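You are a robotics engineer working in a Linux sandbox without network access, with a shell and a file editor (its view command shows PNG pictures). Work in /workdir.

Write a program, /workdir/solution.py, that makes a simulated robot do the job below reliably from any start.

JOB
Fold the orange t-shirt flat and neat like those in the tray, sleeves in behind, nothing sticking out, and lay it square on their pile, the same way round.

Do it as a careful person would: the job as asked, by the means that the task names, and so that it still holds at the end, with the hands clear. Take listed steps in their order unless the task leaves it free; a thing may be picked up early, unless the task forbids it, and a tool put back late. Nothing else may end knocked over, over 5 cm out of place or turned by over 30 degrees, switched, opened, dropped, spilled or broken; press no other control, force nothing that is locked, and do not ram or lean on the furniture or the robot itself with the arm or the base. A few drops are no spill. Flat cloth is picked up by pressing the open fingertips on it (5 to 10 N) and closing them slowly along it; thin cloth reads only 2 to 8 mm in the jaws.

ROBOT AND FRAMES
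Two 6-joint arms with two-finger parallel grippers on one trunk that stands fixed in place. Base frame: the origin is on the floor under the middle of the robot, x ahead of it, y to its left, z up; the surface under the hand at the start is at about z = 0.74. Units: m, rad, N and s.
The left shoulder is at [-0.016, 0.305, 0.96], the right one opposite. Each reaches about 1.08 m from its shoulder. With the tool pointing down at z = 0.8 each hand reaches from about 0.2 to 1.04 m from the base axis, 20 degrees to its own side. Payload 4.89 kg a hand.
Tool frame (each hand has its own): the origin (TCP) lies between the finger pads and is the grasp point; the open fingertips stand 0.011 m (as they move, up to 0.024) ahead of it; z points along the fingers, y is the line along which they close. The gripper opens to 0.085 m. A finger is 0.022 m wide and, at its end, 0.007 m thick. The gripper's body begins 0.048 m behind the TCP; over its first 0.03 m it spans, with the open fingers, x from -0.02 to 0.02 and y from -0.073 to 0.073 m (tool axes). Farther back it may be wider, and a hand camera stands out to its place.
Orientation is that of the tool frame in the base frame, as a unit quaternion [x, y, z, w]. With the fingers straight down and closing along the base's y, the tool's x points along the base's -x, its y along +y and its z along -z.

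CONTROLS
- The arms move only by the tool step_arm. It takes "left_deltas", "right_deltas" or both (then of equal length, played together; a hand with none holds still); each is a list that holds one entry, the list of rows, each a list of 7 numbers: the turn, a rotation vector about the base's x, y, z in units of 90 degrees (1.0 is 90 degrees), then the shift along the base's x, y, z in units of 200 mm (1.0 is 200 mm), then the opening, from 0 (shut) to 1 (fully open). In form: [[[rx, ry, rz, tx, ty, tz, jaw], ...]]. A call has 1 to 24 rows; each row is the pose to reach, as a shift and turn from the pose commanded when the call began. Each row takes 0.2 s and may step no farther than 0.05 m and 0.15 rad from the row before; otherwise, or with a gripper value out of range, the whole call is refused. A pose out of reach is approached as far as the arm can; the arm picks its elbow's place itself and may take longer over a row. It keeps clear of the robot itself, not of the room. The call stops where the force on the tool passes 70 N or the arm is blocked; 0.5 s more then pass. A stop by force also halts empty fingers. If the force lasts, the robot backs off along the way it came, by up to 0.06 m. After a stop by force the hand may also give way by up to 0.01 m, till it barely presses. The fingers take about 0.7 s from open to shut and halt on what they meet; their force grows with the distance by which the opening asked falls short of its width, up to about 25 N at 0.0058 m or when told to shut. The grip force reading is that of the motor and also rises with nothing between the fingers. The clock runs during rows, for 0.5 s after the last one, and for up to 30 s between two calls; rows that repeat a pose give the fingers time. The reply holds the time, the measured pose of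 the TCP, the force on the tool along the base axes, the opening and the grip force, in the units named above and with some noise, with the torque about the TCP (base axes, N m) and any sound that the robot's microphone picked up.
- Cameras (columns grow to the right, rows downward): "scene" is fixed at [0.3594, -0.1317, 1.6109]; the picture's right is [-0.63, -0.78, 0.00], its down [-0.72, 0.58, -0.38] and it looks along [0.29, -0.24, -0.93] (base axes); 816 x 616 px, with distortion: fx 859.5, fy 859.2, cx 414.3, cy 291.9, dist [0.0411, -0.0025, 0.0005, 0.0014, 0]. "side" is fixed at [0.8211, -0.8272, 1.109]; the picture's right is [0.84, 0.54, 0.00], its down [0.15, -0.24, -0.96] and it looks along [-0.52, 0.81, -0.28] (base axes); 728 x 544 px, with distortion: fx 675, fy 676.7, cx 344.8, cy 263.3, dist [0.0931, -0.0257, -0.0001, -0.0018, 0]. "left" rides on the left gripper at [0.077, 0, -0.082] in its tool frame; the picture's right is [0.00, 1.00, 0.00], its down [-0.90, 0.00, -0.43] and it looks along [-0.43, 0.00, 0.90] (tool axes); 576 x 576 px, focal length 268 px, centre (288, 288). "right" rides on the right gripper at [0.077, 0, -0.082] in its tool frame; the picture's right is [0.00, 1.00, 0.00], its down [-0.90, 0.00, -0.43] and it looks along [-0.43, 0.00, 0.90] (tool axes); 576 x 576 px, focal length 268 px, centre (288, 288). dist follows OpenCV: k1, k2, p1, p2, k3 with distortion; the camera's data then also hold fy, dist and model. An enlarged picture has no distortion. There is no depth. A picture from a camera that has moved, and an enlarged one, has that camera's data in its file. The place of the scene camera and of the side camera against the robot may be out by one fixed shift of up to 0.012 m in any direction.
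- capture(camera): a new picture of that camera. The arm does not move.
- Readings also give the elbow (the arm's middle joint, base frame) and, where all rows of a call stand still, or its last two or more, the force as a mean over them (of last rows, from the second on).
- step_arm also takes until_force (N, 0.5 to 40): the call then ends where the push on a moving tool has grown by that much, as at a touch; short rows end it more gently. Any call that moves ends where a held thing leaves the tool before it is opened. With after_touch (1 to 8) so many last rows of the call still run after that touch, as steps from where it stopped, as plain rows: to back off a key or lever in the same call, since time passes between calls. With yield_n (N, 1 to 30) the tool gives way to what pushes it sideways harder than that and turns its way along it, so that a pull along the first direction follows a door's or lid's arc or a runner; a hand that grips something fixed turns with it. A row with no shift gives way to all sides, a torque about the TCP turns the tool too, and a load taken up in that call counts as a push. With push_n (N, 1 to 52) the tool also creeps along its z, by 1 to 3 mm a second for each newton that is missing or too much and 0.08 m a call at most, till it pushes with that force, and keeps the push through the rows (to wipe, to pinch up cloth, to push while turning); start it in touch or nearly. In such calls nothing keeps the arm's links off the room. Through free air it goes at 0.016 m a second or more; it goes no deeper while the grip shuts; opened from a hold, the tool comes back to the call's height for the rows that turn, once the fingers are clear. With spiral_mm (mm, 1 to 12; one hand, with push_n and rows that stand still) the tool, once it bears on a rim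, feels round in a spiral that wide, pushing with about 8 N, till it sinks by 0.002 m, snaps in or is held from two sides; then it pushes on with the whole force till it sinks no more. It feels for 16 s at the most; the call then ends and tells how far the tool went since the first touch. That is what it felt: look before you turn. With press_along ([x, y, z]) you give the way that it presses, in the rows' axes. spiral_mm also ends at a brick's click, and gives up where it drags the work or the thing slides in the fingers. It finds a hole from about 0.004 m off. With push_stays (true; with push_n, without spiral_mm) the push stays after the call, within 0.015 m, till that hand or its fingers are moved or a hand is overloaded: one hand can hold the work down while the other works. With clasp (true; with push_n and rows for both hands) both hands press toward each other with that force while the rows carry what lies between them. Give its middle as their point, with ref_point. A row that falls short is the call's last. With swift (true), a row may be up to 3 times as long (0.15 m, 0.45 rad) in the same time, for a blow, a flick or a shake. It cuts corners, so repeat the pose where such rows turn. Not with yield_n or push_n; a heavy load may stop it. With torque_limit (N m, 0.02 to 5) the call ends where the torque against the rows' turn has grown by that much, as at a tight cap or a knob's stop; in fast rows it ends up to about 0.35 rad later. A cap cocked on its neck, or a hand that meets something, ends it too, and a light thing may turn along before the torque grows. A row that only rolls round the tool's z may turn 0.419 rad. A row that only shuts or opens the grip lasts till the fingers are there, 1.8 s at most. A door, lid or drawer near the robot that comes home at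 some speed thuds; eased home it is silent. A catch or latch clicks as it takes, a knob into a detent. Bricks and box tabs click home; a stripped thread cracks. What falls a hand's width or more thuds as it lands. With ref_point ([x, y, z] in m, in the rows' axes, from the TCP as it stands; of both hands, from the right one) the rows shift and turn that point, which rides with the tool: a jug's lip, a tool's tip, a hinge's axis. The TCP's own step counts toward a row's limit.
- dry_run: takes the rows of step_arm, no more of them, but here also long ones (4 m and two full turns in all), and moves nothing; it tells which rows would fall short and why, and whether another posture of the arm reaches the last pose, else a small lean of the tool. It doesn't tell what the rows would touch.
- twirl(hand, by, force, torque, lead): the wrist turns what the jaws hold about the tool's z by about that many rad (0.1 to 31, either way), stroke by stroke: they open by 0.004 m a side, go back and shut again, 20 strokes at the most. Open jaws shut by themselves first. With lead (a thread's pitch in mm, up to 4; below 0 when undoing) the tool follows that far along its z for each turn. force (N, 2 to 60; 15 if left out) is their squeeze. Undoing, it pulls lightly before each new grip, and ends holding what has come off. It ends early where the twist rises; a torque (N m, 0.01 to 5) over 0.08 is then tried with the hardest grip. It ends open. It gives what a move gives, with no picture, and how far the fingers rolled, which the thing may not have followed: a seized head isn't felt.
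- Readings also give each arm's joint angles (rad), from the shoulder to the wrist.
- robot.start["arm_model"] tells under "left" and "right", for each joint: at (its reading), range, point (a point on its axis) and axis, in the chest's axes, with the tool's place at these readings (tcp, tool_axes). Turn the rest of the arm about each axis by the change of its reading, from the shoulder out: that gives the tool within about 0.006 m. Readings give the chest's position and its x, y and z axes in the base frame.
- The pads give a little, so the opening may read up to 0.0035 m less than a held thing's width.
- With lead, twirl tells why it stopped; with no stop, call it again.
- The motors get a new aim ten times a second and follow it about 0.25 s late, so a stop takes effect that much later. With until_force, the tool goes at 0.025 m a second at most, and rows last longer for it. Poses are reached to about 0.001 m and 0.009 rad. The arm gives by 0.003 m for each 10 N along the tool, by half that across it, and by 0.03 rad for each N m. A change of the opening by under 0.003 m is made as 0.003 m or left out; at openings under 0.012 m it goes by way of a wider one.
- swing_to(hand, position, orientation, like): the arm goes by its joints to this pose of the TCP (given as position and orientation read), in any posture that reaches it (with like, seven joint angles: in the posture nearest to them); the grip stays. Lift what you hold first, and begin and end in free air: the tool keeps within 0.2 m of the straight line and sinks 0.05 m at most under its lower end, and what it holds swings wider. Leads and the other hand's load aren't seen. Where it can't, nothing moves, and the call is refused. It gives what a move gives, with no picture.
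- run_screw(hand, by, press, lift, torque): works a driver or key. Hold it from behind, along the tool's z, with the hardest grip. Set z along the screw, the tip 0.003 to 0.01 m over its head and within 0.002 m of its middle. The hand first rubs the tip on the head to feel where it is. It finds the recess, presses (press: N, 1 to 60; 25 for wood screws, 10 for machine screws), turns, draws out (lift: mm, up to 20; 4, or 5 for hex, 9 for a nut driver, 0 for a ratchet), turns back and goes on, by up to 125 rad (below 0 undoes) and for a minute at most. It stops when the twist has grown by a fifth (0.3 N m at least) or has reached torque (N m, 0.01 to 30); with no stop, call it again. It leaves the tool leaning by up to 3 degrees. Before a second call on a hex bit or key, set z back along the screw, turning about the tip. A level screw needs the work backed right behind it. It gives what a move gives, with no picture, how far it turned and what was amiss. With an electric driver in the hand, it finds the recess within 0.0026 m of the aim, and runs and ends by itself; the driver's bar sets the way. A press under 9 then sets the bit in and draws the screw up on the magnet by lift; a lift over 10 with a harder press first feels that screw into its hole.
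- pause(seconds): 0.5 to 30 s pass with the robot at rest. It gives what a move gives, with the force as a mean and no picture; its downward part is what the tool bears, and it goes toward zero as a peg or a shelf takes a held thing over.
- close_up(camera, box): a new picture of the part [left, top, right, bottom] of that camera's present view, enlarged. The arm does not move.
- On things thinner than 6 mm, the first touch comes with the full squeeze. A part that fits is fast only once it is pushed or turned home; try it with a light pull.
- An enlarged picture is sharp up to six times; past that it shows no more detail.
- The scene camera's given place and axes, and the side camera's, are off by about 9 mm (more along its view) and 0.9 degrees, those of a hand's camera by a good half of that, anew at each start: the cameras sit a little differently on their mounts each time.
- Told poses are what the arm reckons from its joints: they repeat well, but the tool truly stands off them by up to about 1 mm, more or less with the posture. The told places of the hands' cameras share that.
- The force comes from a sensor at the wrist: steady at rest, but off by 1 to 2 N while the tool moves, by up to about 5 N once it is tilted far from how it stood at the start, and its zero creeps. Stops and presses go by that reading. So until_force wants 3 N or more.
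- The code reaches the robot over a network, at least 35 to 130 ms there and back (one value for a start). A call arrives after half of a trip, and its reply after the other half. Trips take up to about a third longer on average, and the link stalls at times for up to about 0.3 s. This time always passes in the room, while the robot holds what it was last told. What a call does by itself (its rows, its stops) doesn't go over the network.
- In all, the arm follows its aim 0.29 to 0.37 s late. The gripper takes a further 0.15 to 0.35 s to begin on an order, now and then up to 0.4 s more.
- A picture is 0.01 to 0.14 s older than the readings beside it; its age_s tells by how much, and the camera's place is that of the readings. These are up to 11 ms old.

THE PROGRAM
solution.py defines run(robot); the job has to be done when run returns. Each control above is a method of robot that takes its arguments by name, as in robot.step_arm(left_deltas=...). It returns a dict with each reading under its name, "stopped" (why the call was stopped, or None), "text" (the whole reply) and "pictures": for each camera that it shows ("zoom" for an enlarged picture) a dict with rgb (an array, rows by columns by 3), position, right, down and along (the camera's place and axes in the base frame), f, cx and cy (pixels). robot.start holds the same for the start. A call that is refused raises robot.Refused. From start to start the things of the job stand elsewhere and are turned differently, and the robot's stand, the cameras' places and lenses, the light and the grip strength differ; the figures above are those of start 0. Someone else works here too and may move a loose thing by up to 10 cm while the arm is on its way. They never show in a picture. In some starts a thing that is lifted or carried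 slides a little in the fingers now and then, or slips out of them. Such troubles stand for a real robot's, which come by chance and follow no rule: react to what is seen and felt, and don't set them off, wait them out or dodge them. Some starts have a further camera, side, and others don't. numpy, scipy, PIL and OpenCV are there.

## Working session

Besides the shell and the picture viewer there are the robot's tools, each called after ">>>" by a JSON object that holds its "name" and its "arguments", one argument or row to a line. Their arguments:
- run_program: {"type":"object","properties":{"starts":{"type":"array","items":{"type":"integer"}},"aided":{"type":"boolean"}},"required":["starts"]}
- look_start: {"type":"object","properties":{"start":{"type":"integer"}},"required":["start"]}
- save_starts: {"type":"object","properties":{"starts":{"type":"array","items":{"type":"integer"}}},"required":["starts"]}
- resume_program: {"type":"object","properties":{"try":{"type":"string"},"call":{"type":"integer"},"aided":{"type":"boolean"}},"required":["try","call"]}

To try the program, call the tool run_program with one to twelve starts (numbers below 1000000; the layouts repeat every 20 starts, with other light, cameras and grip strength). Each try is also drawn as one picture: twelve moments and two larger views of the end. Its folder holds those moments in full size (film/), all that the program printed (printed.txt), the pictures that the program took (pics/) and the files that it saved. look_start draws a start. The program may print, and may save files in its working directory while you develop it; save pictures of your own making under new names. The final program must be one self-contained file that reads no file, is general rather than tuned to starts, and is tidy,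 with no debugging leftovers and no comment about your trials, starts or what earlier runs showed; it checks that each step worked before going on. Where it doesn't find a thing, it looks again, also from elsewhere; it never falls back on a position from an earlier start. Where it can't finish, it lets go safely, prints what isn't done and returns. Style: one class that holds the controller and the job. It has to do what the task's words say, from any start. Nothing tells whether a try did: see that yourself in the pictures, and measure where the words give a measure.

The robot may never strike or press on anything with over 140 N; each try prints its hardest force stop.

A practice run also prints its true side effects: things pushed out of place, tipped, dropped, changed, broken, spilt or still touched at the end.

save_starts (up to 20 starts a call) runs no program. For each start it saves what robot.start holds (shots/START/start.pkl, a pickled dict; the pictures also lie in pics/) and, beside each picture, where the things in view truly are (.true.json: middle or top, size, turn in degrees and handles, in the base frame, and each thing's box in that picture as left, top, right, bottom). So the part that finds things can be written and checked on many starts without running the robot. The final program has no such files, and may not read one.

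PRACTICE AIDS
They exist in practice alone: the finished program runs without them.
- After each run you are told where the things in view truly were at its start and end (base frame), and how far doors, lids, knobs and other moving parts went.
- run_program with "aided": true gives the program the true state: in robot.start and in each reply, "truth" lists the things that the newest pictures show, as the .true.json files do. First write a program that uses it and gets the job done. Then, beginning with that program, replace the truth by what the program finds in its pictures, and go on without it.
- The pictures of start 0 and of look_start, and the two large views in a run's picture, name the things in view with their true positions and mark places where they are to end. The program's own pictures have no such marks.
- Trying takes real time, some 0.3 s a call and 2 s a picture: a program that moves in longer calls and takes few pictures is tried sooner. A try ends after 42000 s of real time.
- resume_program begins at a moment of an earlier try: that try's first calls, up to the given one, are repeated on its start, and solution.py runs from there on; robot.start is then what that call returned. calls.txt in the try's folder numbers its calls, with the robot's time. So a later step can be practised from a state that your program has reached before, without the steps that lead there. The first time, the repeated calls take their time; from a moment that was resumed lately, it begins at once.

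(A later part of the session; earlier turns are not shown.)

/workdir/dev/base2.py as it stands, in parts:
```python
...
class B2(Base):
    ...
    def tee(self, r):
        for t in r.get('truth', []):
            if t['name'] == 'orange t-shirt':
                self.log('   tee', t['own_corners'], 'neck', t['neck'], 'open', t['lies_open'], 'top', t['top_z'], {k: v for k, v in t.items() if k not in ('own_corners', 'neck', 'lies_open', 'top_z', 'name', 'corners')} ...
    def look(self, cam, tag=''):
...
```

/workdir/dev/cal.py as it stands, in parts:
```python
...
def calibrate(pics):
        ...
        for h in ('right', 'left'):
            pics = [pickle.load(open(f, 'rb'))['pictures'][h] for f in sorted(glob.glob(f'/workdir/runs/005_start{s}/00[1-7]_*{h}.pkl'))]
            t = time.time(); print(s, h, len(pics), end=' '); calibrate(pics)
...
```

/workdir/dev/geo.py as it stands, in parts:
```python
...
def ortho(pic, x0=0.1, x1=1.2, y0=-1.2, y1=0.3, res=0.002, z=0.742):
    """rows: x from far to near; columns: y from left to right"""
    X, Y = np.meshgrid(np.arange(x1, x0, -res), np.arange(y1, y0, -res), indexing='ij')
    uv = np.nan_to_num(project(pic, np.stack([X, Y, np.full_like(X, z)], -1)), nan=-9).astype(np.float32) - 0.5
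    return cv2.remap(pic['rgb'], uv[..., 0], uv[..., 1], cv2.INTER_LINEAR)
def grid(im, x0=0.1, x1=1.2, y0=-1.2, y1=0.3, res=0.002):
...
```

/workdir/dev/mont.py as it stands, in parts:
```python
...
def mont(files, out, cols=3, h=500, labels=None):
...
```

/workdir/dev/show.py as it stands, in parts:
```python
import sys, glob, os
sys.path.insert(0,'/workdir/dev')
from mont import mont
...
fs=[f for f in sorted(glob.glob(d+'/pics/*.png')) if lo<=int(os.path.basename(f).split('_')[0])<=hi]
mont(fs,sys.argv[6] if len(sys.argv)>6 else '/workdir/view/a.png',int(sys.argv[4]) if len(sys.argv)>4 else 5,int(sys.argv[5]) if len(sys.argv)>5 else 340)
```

```bash
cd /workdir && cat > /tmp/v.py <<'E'
import sys,pickle,glob,cv2,numpy as np
sys.path.insert(0,'/workdir/dev')
from geo import *; from mont import mont
ims=[]
for s in (9,11,14):
    f=sorted(glob.glob(f'/workdir/runs/005_start{s}/*right.pkl'))[-1]
    r=pickle.load(open(f,'rb')); p=r['pictures']['right']
    t=[t for t in r['truth'] if t['name']=='orange t-shirt'][0]
    c=t['centre']; x0,x1,y0,y1=c[0]-.36,c[0]+.36,c[1]-.36,c[1]+.36
    im=grid(ortho(p,x0,x1,y0,y1,0.0011),x0,x1,y0,y1,0.0011)
    for k,q in enumerate(t['own_corners']+[t['neck']]):
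        uv=(int((y1-q[1])/.0011),int((x1-q[0])/.0011)); cv2.circle(im,uv,4,(0,255,255),1); cv2.putText(im,'HHSSN'[k],(uv[0]+5,uv[1]),0,.5,(0,255,255))
    print(s,t['own_corners'],t['neck'],t['lies_open'])
    ims.append(im[...,::-1].copy())
mont(ims,'/workdir/view/a.png',3,650)
E
python3 /tmp/v.py
```

```text
9 [[0.689, -0.134, 0.742], [0.772, -0.444, 0.742], [0.496, -0.535, 0.742], [0.471, -0.031, 0.746]] [0.406, -0.282, 0.742] 0.69
11 [[0.44, -0.582, 0.753], [0.627, -0.429, 0.742], [0.525, -0.106, 0.741], [0.538, -0.296, 0.745]] [0.341, -0.106, 0.742] 0.48
14 [[0.566, -0.242, 0.742], [0.392, -0.087, 0.756], [0.463, -0.063, 0.745], [0.462, -0.532, 0.747]] [0.462, -0.346, 0.742] 0.34
```

View /workdir/view/a.png

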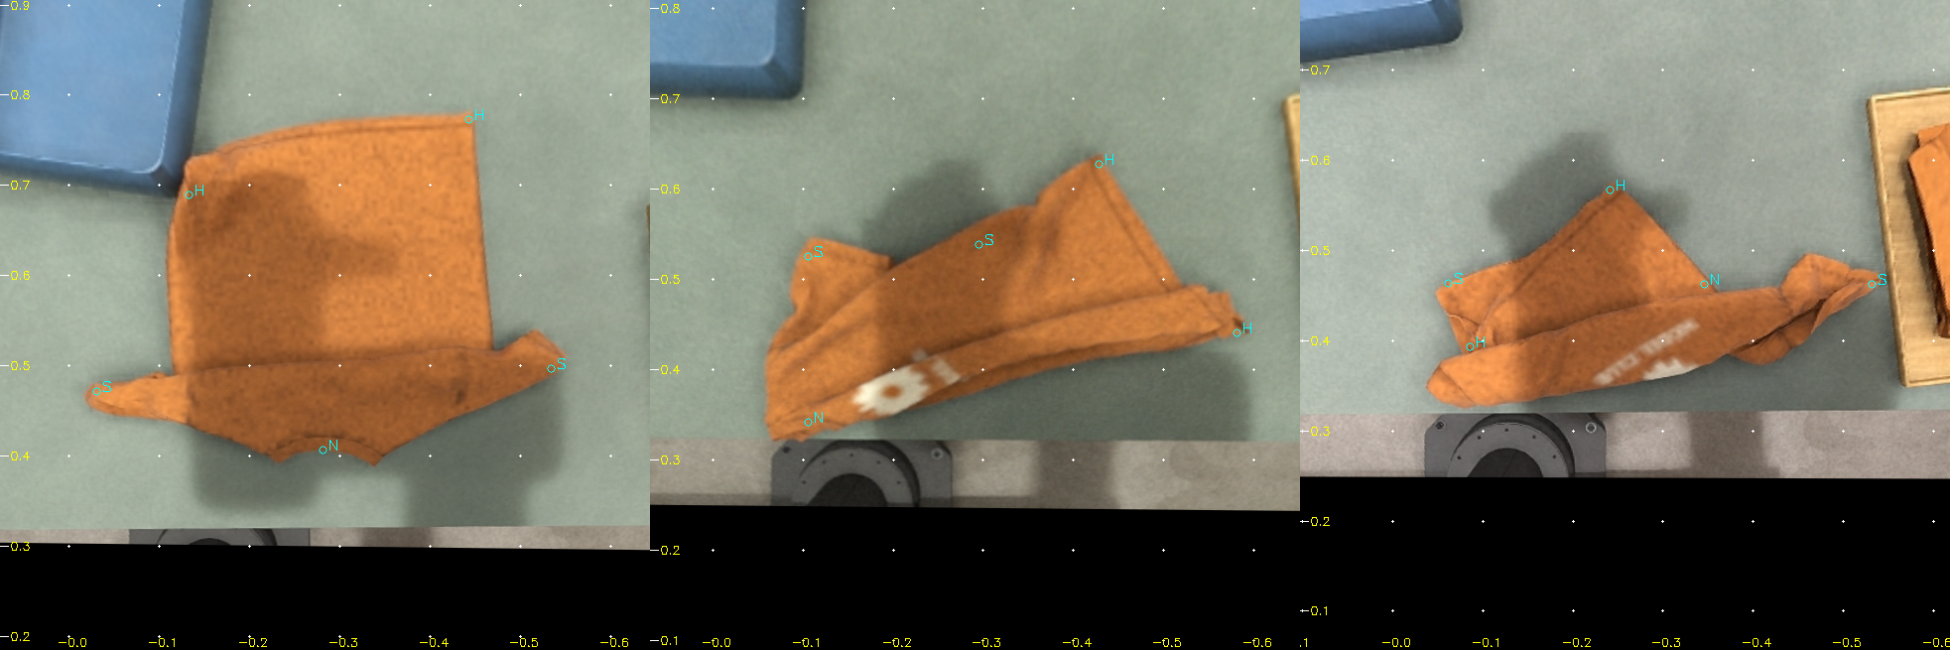

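```bash
cd /workdir && cat > /tmp/l.py <<'E'
import json,glob,pickle,numpy as np,sys
sys.path.insert(0,'dev')
for k in range(20):
    T={}
    for f in glob.glob(f'shots/{k}/pics/*.true.json'):
        for t in json.load(open(f))['things']: T.setdefault(t['name'],t)
    for f in glob.glob(f'runs/006_start{k}/0*.pkl'):
        for t in pickle.load(open(f,'rb')).get('truth',[]): T.setdefault(t['name'],t)
    c=np.array(T['orange t-shirt']['centre']); N=np.round((c[:2]-[0.045,0.005])/0.05)*0.05+[0.045,0.005]
    g=lambda n:(np.round(np.array(T[n]['centre'][:2])-N,2).tolist(),T[n].get('turn_deg',T[n].get('yaw_deg'))) if n in T else None
    print(k,np.round(N,3),'farleft %.2f'%np.hypot(N[0]+.25-.06,N[1]+.17-.42),'tub',g('wash tub'),'tray',g('shirt tray'))
print(T['wash tub'])
from cal import *
for s in range(0,12,2):
    pics=[pickle.load(open(f,'rb'))['pictures']['right'] for f in sorted(glob.glob(f'runs/006_start{s}/*calright.pkl'))]
    print(s,end=' '); calibrate(pics); print('  ',end=''); calibrate([pics[i] for i in (0,1,2,4,5)])
E
python3 /tmp/l.py
```

```text
0 [ 0.545 -0.445] farleft 1.01 tub ([0.32, 0.33], None) tray ([-0.02, -0.42], None)
1 [ 0.445 -0.345] farleft 0.87 tub ([0.3, 0.34], None) tray ([-0.01, -0.35], None)
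2 [ 0.495 -0.395] farleft 0.94 tub ([0.37, 0.36], None) tray ([-0.01, -0.38], None)
3 [ 0.545 -0.445] farleft 1.01 tub ([0.28, 0.3], None) tray ([-0.03, -0.48], None)
4 [ 0.595 -0.295] farleft 0.96 tub ([0.34, 0.34], None) tray ([-0.03, -0.41], None)
5 [ 0.495 -0.395] farleft 0.94 tub ([0.27, 0.28], None) tray ([-0.04, -0.47], None)
6 [ 0.445 -0.445] farleft 0.94 tub ([0.32, 0.38], None) tray ([-0.02, -0.4], None)
7 [ 0.645 -0.345] farleft 1.03 tub None tray ([0.01, -0.42], None)
8 [ 0.545 -0.295] farleft 0.92 tub ([0.32, 0.31], None) tray ([-0.04, -0.44], None)
9 [ 0.595 -0.345] farleft 0.99 tub ([0.25, 0.31], None) tray ([-0.07, -0.44], None)
10 [ 0.645 -0.445] farleft 1.09 tub ([0.3, 0.37], None) tray ([0.01, -0.36], None)
11 [ 0.545 -0.345] farleft 0.95 tub ([0.3, 0.36], None) tray ([0.01, -0.44], None)
12 [ 0.545 -0.345] farleft 0.95 tub None tray ([-0.02, -0.43], None)
13 [ 0.595 -0.345] farleft 0.99 tub None tray None
14 [ 0.545 -0.295] farleft 0.92 tub ([0.32, 0.34], None) tray ([-0.02, -0.38], None)
15 [ 0.595 -0.345] farleft 0.99 tub None tray ([-0.06, -0.48], None)
16 [ 0.645 -0.395] farleft 1.06 tub None tray ([-0.07, -0.47], None)
17 [ 0.545 -0.395] farleft 0.98 tub ([0.32, 0.37], None) tray ([0.02, -0.39], None)
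18 [ 0.595 -0.395] farleft 1.02 tub ([0.3, 0.28], None) tray ([-0.06, -0.39], None)
19 [ 0.595 -0.395] farleft 1.02 tub ([0.29, 0.3], None) tray None
{'name': 'wash tub', 'centre': [0.89, -0.098, 0.782], 'size': [0.23, 0.3, 0.085], 'yaw': -99.0, 'tilt': 0, 'foot_top_z': [0.74, 0.825], 'box': [573, 500, 735, 556]}
0 n 272 inl 81 med 0.0364 -> 0.0392 rot deg [-0.38 -0.9  -0.06] mm [ 8.7 -6.5  8.5] sd [0.04 0.04 0.08] [0.3 0.3 0.6]
  n 108 inl 42 med 0.0339 -> 0.0330 rot deg [0.15 0.08 0.35] mm [-2.5  1.4  0.8] sd [0.04 0.06 0.11] [0.7 2.3 4.8]
2 n 354 inl 120 med 0.0642 -> 0.0672 rot deg [ 0.1   0.18 -0.36] mm [0.4 6.2 5.4] sd [0.08 0.04 0.06] [0.3 0.5 0.5]
  n 144 inl 35 med 0.1308 -> 0.1288 rot deg [ 0.13  0.13 -0.38] mm [0.8 8.6 1.1] sd [0.08 0.07 0.07] [0.6 2.6 5.3]
4 n 918 inl 667 med 0.0058 -> 0.0007 rot deg [-0.17 -0.17  0.17] mm [  5.4  -0.2 -12.6] sd [0.02 0.02 0.02] [0.2 0.2 0.2]
  n 369 inl 266 med 0.0049 -> 0.0008 rot deg [-0.15 -0.13  0.18] mm [ 4.9 -4.6 -3. ] sd [0.04 0.04 0.02] [0.4 4.  8.3]
6 n 294 inl 43 med 0.1085 -> 0.0960 rot deg [ 1.95 -1.44 -1.24] mm [11.1 15.8  7.6] sd [0.03 0.04 0.08] [0.2 0.1 0.4]
  n 111 inl 20 med 0.1443 -> 0.1432 rot deg [-0.3  -0.29 -0.04] mm [ 0.3 -1.5 -0.8] sd [0.18 0.11 0.19] [1.1 2.7 4.8]
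8 n 578 inl 313 med 0.0066 -> 0.0019 rot deg [-0.1   0.84 -0.22] mm [-6.8  2.  -2.2] sd [0.04 0.02 0.03] [0.2 0.3 0.4]
  n 225 inl 118 med 0.0072 -> 0.0019 rot deg [-0.13  0.82 -0.22] mm [-6.5  0.6  0.3] sd [0.08 0.06 0.05] [0.6 2.2 4.6]
10 n 708 inl 442 med 0.0039 -> 0.0011 rot deg [-0.04 -0.32  0.09] mm [ 3.   0.7 -7.9] sd [0.02 0.02 0.02] [0.2 0.3 0.4]
  n 234 inl 145 med 0.0035 -> 0.0012 rot deg [-0.03 -0.29  0.09] mm [ 2.2 -2.4 -1.5] sd [0.06 0.04 0.03] [0.6 2.6 5.3]
```

```bash
cd /workdir && grep -h -E "near|pinch|stretch|span|up|laid|released" runs/005_start14/printed.txt runs/005_start11/printed.txt | cut -c1-190; cat > /tmp/v.py <<'E'
import sys,pickle,glob,cv2,numpy as np
sys.path.insert(0,'/workdir/dev')
from geo import *; from mont import mont
ims=[]
for s in (0,2,4,6,8,10):
    f=sorted(glob.glob(f'/workdir/runs/006_start{s}/*calright.pkl'))[4]
    r=pickle.load(open(f,'rb')); p=r['pictures']['right']
    t=[t for t in r['truth'] if 'folded' in t['name']][0]
    c=t['centre']; x0,x1,y0,y1=c[0]-.22,c[0]+.22,c[1]-.22,c[1]+.22
    im=ortho(p,x0,x1,y0,y1,0.0011,0.786)
    ims.append(im[...,::-1].copy())
mont(ims,'/workdir/view/a.png',3,400)
E
python3 /tmp/v.py
```

```text
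[  22.6    277] laid  | l p[0.45, 0.2, 1.224] w0.0853 F[0.3, 0.1, 0.1] g0 | r p[0.683, -0.426, 0.864] w0.0853 F[0.1, -0.2, -0.9] g0
[  29.8    308] near  | l p[0.45, 0.2, 1.224] w0.0853 F[0.1, 0.3, 0.2] g0 | r p[0.657, -0.172, 0.765] w0.0512 F[0.7, -0.2, 0.7] g1
[  34.5    444] pinch  | l p[0.45, 0.2, 1.224] w0.0853 F[0.1, 0.1, 0.4] g0 | r p[0.658, -0.172, 0.767] w0.0041 F[1.4, -1.2, 8.1] g29
[  41.8    642] laid  | l p[0.494, 0.105, 1.074] w0.0853 F[-0.2, 0.2, 0.3] g0 | r p[0.649, -0.491, 0.91] w0.0036 F[0.2, 0.0, -0.1] g29
[  45.0    724] near  | l p[0.592, -0.141, 0.766] w0.0512 F[0.7, 0.4, 2.4] g0 | r p[0.649, -0.492, 0.91] w0.0036 F[0.4, -0.4, -0.3] g29
[  53.8    963] pinch  | l p[0.593, -0.142, 0.769] w0.0084 F[1.3, -0.1, 6.3] g10 | r p[0.649, -0.492, 0.91] w0.0036 F[0.5, -0.1, -0.4] g29
[  56.2   1026] up  | l p[0.596, 0.01, 1.26] w0.0084 F[0.7, -3.2, -0.5] g9 | r p[0.691, -0.458, 1.261] w0.0041 F[-0.6, 3.5, -0.4] g29
[  57.9   1059] stretch stopped in row 1 (left hand): the force on the tool changed by as much as was asked; the commanded pose now lies on the row's line, as far along as the tool got | l p
[  57.9   1068] span 0.49963615411791223
[  62.1   1173] laid  | l p[0.361, -0.028, 0.795] w0.0084 F[1.1, -5.6, 0.3] g9 | r p[0.461, -0.518, 0.793] w0.0041 F[-1.0, 6.1, 0.3] g30
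[  63.8   1208] released  | l p[0.36, -0.026, 0.915] w0.0853 F[-0.4, 0.4, -0.2] g0 | r p[0.46, -0.52, 0.913] w0.0853 F[0.6, -0.1, -0.8] g0
[  12.3     40] near  | l p[0.45, 0.2, 1.224] w0.0851 F[0.0, -0.5, 0.3] g0 | r p[0.483, -0.28, 0.765] w0.0511 F[-0.5, 0.1, 1.3] g1
[  16.5    187] pinch  | l p[0.45, 0.2, 1.224] w0.0851 F[-0.2, -0.4, 0.4] g0 | r p[0.483, -0.28, 0.767] w0.0081 F[0.5, -0.6, 5.2] g15
[  24.4    445] laid  | l p[0.45, 0.2, 1.224] w0.0851 F[-0.7, -0.5, 0.1] g0 | r p[0.762, -0.66, 0.861] w0.0851 F[0.0, 0.1, -0.4] g0
[  32.6    472] near  | l p[0.45, 0.2, 1.224] w0.0851 F[-0.6, -0.1, -0.3] g0 | r p[0.671, -0.28, 0.764] w0.0514 F[-0.6, 0.1, 5.9] g2
[  36.5    579] pinch  | l p[0.45, 0.2, 1.224] w0.0851 F[-0.8, -0.4, -0.3] g0 | r p[0.672, -0.281, 0.768] w0.0067 F[0.4, -0.6, 7.3] g12
[  44.1    763] laid  | l p[0.495, 0.055, 1.074] w0.0851 F[-0.6, 0.0, -0.5] g0 | r p[0.65, -0.541, 0.912] w0.0067 F[-0.1, 0.9, 0.0] g12
[  48.8    889] near  | l p[0.61, -0.182, 0.765] w0.0511 F[-0.1, 0.2, 0.9] g0 | r p[0.651, -0.54, 0.912] w0.0067 F[0.3, 0.3, -0.7] g13
[  57.3   1112] pinch  | l p[0.611, -0.183, 0.767] w0.0081 F[1.2, -0.4, 6.6] g3 | r p[0.651, -0.54, 0.912] w0.0067 F[0.0, 0.1, -0.4] g12
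[  59.6   1169] up  | l p[0.595, -0.039, 1.258] w0.0044 F[0.7, -3.5, -0.5] g18 | r p[0.691, -0.507, 1.263] w0.0070 F[-1.3, 3.2, -0.3] g14
[  61.5   1214] stretch stopped in row 1 (right hand): the force on the tool changed by as much as was asked; the commanded pose now lies on the row's line, as far along as the tool got | l 
[  61.5   1218] span 0.5143255674256598
[  65.6   1293] laid  | l p[0.358, -0.071, 0.796] w0.0044 F[1.2, -5.3, -0.6] g20 | r p[0.463, -0.575, 0.793] w0.0070 F[-1.9, 4.9, 0.2] g13
[  68.2   1322] released  | l p[0.358, -0.07, 0.914] w0.0851 F[-0.6, -0.7, -0.5] g0 | r p[0.463, -0.578, 0.911] w0.0851 F[0.1, -0.1, -0.2] g0
```

View /workdir/view/a.png

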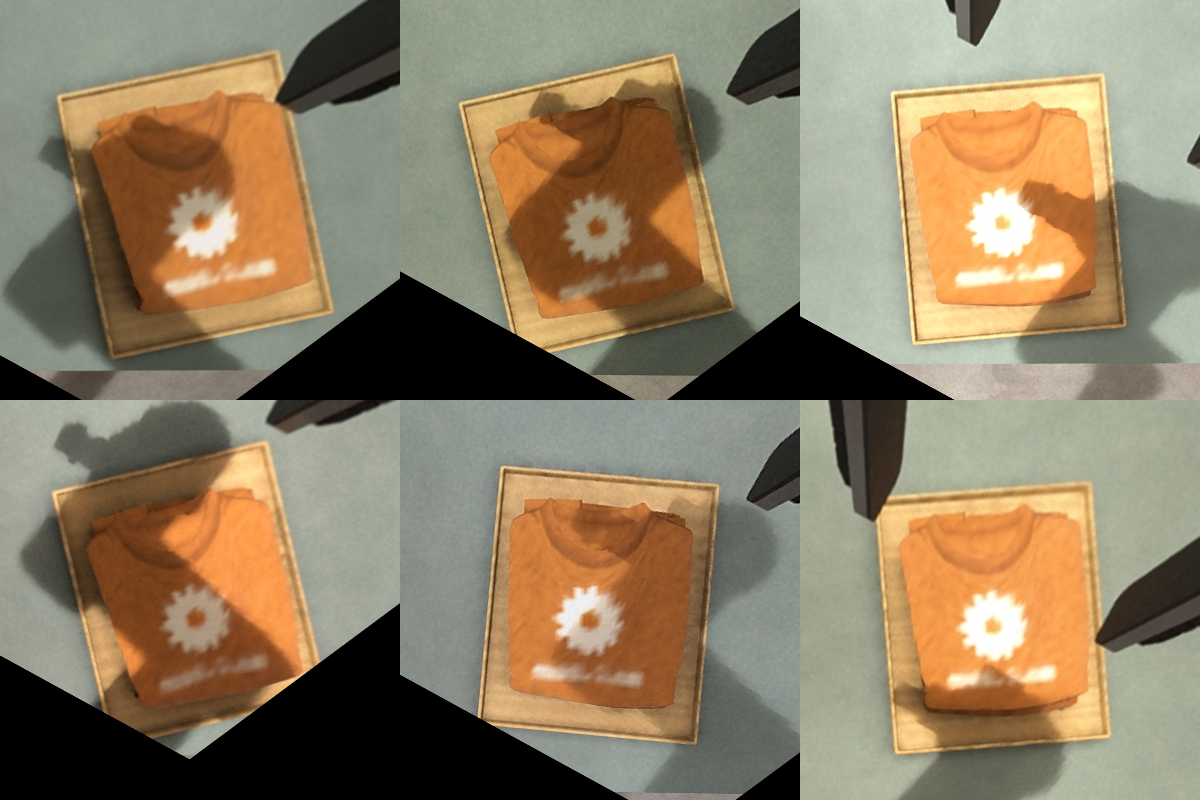

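```bash
cd /workdir && cat > /tmp/c.py <<'E'
import sys,pickle,glob,cv2,numpy as np
sys.path.insert(0,'/workdir/dev')
from geo import *; from mont import mont
ims=[]
for s in range(12):
    f=sorted(glob.glob(f'/workdir/runs/006_start{s}/*calright.pkl'))[0]
    r=pickle.load(open(f,'rb')); p=r['pictures']['right']
    im=cv2.GaussianBlur(p['rgb'][:345].astype(np.float32),(0,0),0.8)+4
    L=np.log(im); a=L[...,0]-L[...,1]; b=L[...,1]-L[...,2]
    a0,b0=np.median(a[100:300,150:450]),np.median(b[100:300,150:450])
    H,_,_=np.histogram2d((b-b0).ravel(),(a-a0).ravel(),bins=(280,280),range=((-.4,1.0),(-.3,1.1)))
    h=cv2.applyColorMap((np.log1p(H)/np.log(300)*255).clip(0,255).astype(np.uint8),cv2.COLORMAP_INFERNO)[::-1].copy()
    for v in np.arange(-.2,1.01,.2):
        cv2.line(h,(int((v+.3)*200),274),(int((v+.3)*200),280),(255,255,255)); cv2.line(h,(0,280-int((v+.4)*200)),(6,280-int((v+.4)*200)),(255,255,255))
    cv2.putText(h,'%d %.2f %.2f'%(s,a0,b0),(5,15),0,.5,(255,255,255))
    ims.append(h)
mont(ims,'/workdir/view/a.png',6,280)
E
python3 /tmp/c.py
```

```text
(no output)
```

View /workdir/view/a.png

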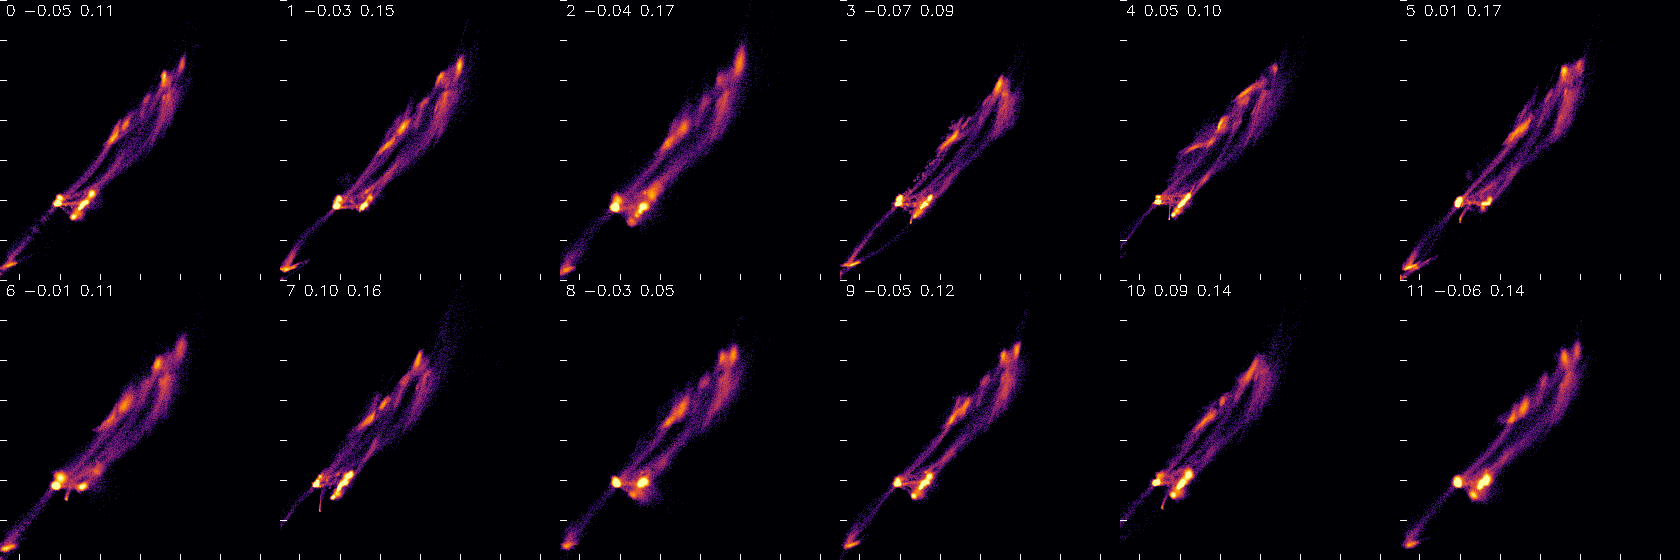

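```bash
cd /workdir && df -h . | tail -1; du -sh runs; ls runs/006_start0/pics | head -8; cat runs/006_start0/pics/002_right.json | head -c 600; echo; python3 - <<'E'
import pickle,json,glob,numpy as np
for k in range(20):
    s=pickle.load(open(f'shots/{k}/start.pkl','rb'))
    c=[t for f in glob.glob(f'shots/{k}/pics/*.true.json') for t in json.load(open(f))['things'] if t['name']=='orange t-shirt'][0]['centre']
    print(k,np.round(np.array(s['right_position'])-c,2),np.round(np.array(s['left_position'])-c,2),np.round(s['right_orientation'],2),np.round(s['chest position'],3),list(s['pictures']))
print(s['arm_model']['right'])
E
cat runs/005_start9/calls.txt | head -12
```

```text
/dev/vda        252G  2.4G   79G   3% /
591M	runs
000_left.json
000_left.png
000_right.json
000_right.png
000_scene.json
000_scene.png
000_side.json
000_side.png
{"position": [0.4225, -0.6203, 1.3055], "right": [-0.0005, 1.0, -0.0003], "down": [0.903, 0.0006, 0.4295], "along": [0.4295, -0.0, -0.903], "f": 267.6, "cx": 288.0, "cy": 288.0, "age_s": 0.053}
0 [-0.11 -0.04  0.23] [-0.    0.36  0.29] [0. 1. 0. 0.] [ 0.   -0.    0.96] ['scene', 'right', 'left', 'side']
1 [-0.1  -0.19  0.31] [0.01 0.26 0.25] [0. 1. 0. 0.] [-0.    0.    0.96] ['scene', 'right', 'left', 'side']
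2 [-0.02 -0.26  0.32] [0.04 0.3  0.28] [ 0.  1. -0.  0.] [ 0.   -0.    0.96] ['scene', 'right', 'left', 'side']
3 [-0.08 -0.11  0.26] [0.03 0.46 0.27] [ 0.  1. -0.  0.] [-0.   -0.    0.96] ['scene', 'right', 'left', 'side']
4 [-0.16 -0.3   0.24] [-0.05  0.32  0.31] [-0.  1. -0.  0.] [0.   0.   0.96] ['scene', 'right', 'left', 'side']
5 [-0.07 -0.11  0.26] [0.08 0.35 0.26] [ 0.  1. -0.  0.] [-0.    0.    0.96] ['scene', 'right', 'left', 'side']
6 [-0.01 -0.13  0.3 ] [0.01 0.36 0.28] [0. 1. 0. 0.] [ 0.   -0.    0.96] ['scene', 'right', 'left', 'side']
7 [-0.27 -0.12  0.25] [-0.1   0.33  0.32] [0. 1. 0. 0.] [-0.   -0.    0.96] ['scene', 'right', 'left', 'side']
8 [-0.08 -0.36  0.31] [-0.06  0.23  0.29] [0. 1. 0. 0.] [ 0.   -0.    0.96] ['scene', 'right', 'left', 'side']
9 [-0.2  -0.11  0.26] [-0.11  0.28  0.24] [0. 1. 0. 0.] [0.   0.   0.96] ['scene', 'right', 'left', 'side']
10 [-0.3  -0.07  0.3 ] [-0.05  0.39  0.23] [0. 1. 0. 0.] [-0.    0.    0.96] ['scene', 'right', 'left', 'side']
11 [-0.05 -0.25  0.34] [-0.   0.3  0.3] [0. 1. 0. 0.] [-0.    0.    0.96] ['scene', 'right', 'left', 'side']
12 [-0.17 -0.15  0.26] [-0.09  0.3   0.34] [0. 1. 0. 0.] [ 0.   -0.    0.96] ['scene', 'right', 'left', 'side']
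13 [-0.12 -0.11  0.25] [-0.11  0.27  0.29] [0. 1. 0. 0.] [-0.    0.    0.96] ['scene', 'right', 'left', 'side']
14 [-0.03 -0.24  0.3 ] [-0.    0.22  0.28] [0. 1. 0. 0.] [-0.    0.    0.96] ['scene', 'right', 'left', 'side']
15 [-0.13 -0.27  0.24] [-0.11  0.34  0.34] [0. 1. 0. 0.] [-0.    0.    0.96] ['scene', 'right', 'left', 'side']
16 [-0.17 -0.2   0.31] [-0.15  0.38  0.34] [ 0.  1. -0.  0.] [0.   0.   0.96] ['scene', 'right', 'left', 'side']
17 [-0.04 -0.2   0.26] [-0.    0.38  0.26] [ 0.  1. -0.  0.] [-0.   -0.    0.96] ['scene', 'right', 'left', 'side']
18 [-0.03 -0.16  0.33] [-0.02  0.36  0.26] [ 0.  1. -0.  0.] [0.   0.   0.96] ['scene', 'right', 'left', 'side']
19 [-0.09 -0.15  0.3 ] [-0.02  0.35  0.25] [0. 1. 0. 0.] [ 0.   -0.    0.96] ['scene', 'right', 'left', 'side']
{'at': [-0.62221, -0.13334, 0.0, 1.87675, 1.74428, 1.5687, -0.62326], 'range': [[-2.96706, 2.96706], [-1.65806, 1.95477], [0.0, 0.0], [0.03491, 2.86234], [-1.15192, 4.76475], [-2.96706, 2.96706], [-3.05433, 3.05433]], 'point': [[0.06, -0.42, 0.0], [0.1404, -0.3079, 0.0], [0.1404, -0.3079, 0.0], [0.0182, -0.3814, 0.4212], [0.332, -0.6065, 0.3539], [0.406, -0.5033, 0.3539], [0.4875, -0.5614, 0.254]], 'axis': [[0.0, 0.0, 1.0], [0.5828, 0.8126, 0.0], [0.0, 0.0, 0.0], [0.5828, 0.8126, 0.0], [-0.5828, -0.8126, 0.0], [-0.8126, 0.5828, -0.001], [0.002, 0.0011, -1.0]], 'slides': [False, False, False, False, False, False, False], 'tcp': [0.4878, -0.5613, 0.112], 'tool_axes': [[-1.0, -0.001, -0.002], [-0.001, 1.0, 0.0011], [0.002, 0.0011, -1.0]]}
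1 2.2 s step_arm
2 4.3 s step_arm
3 4.5 s capture
4 4.6 s capture
5 6.5 s step_arm
6 6.6 s capture
7 6.7 s capture
8 9.6 s step_arm
9 9.7 s capture
10 9.8 s capture
11 11.8 s step_arm
12 11.9 s capture
```

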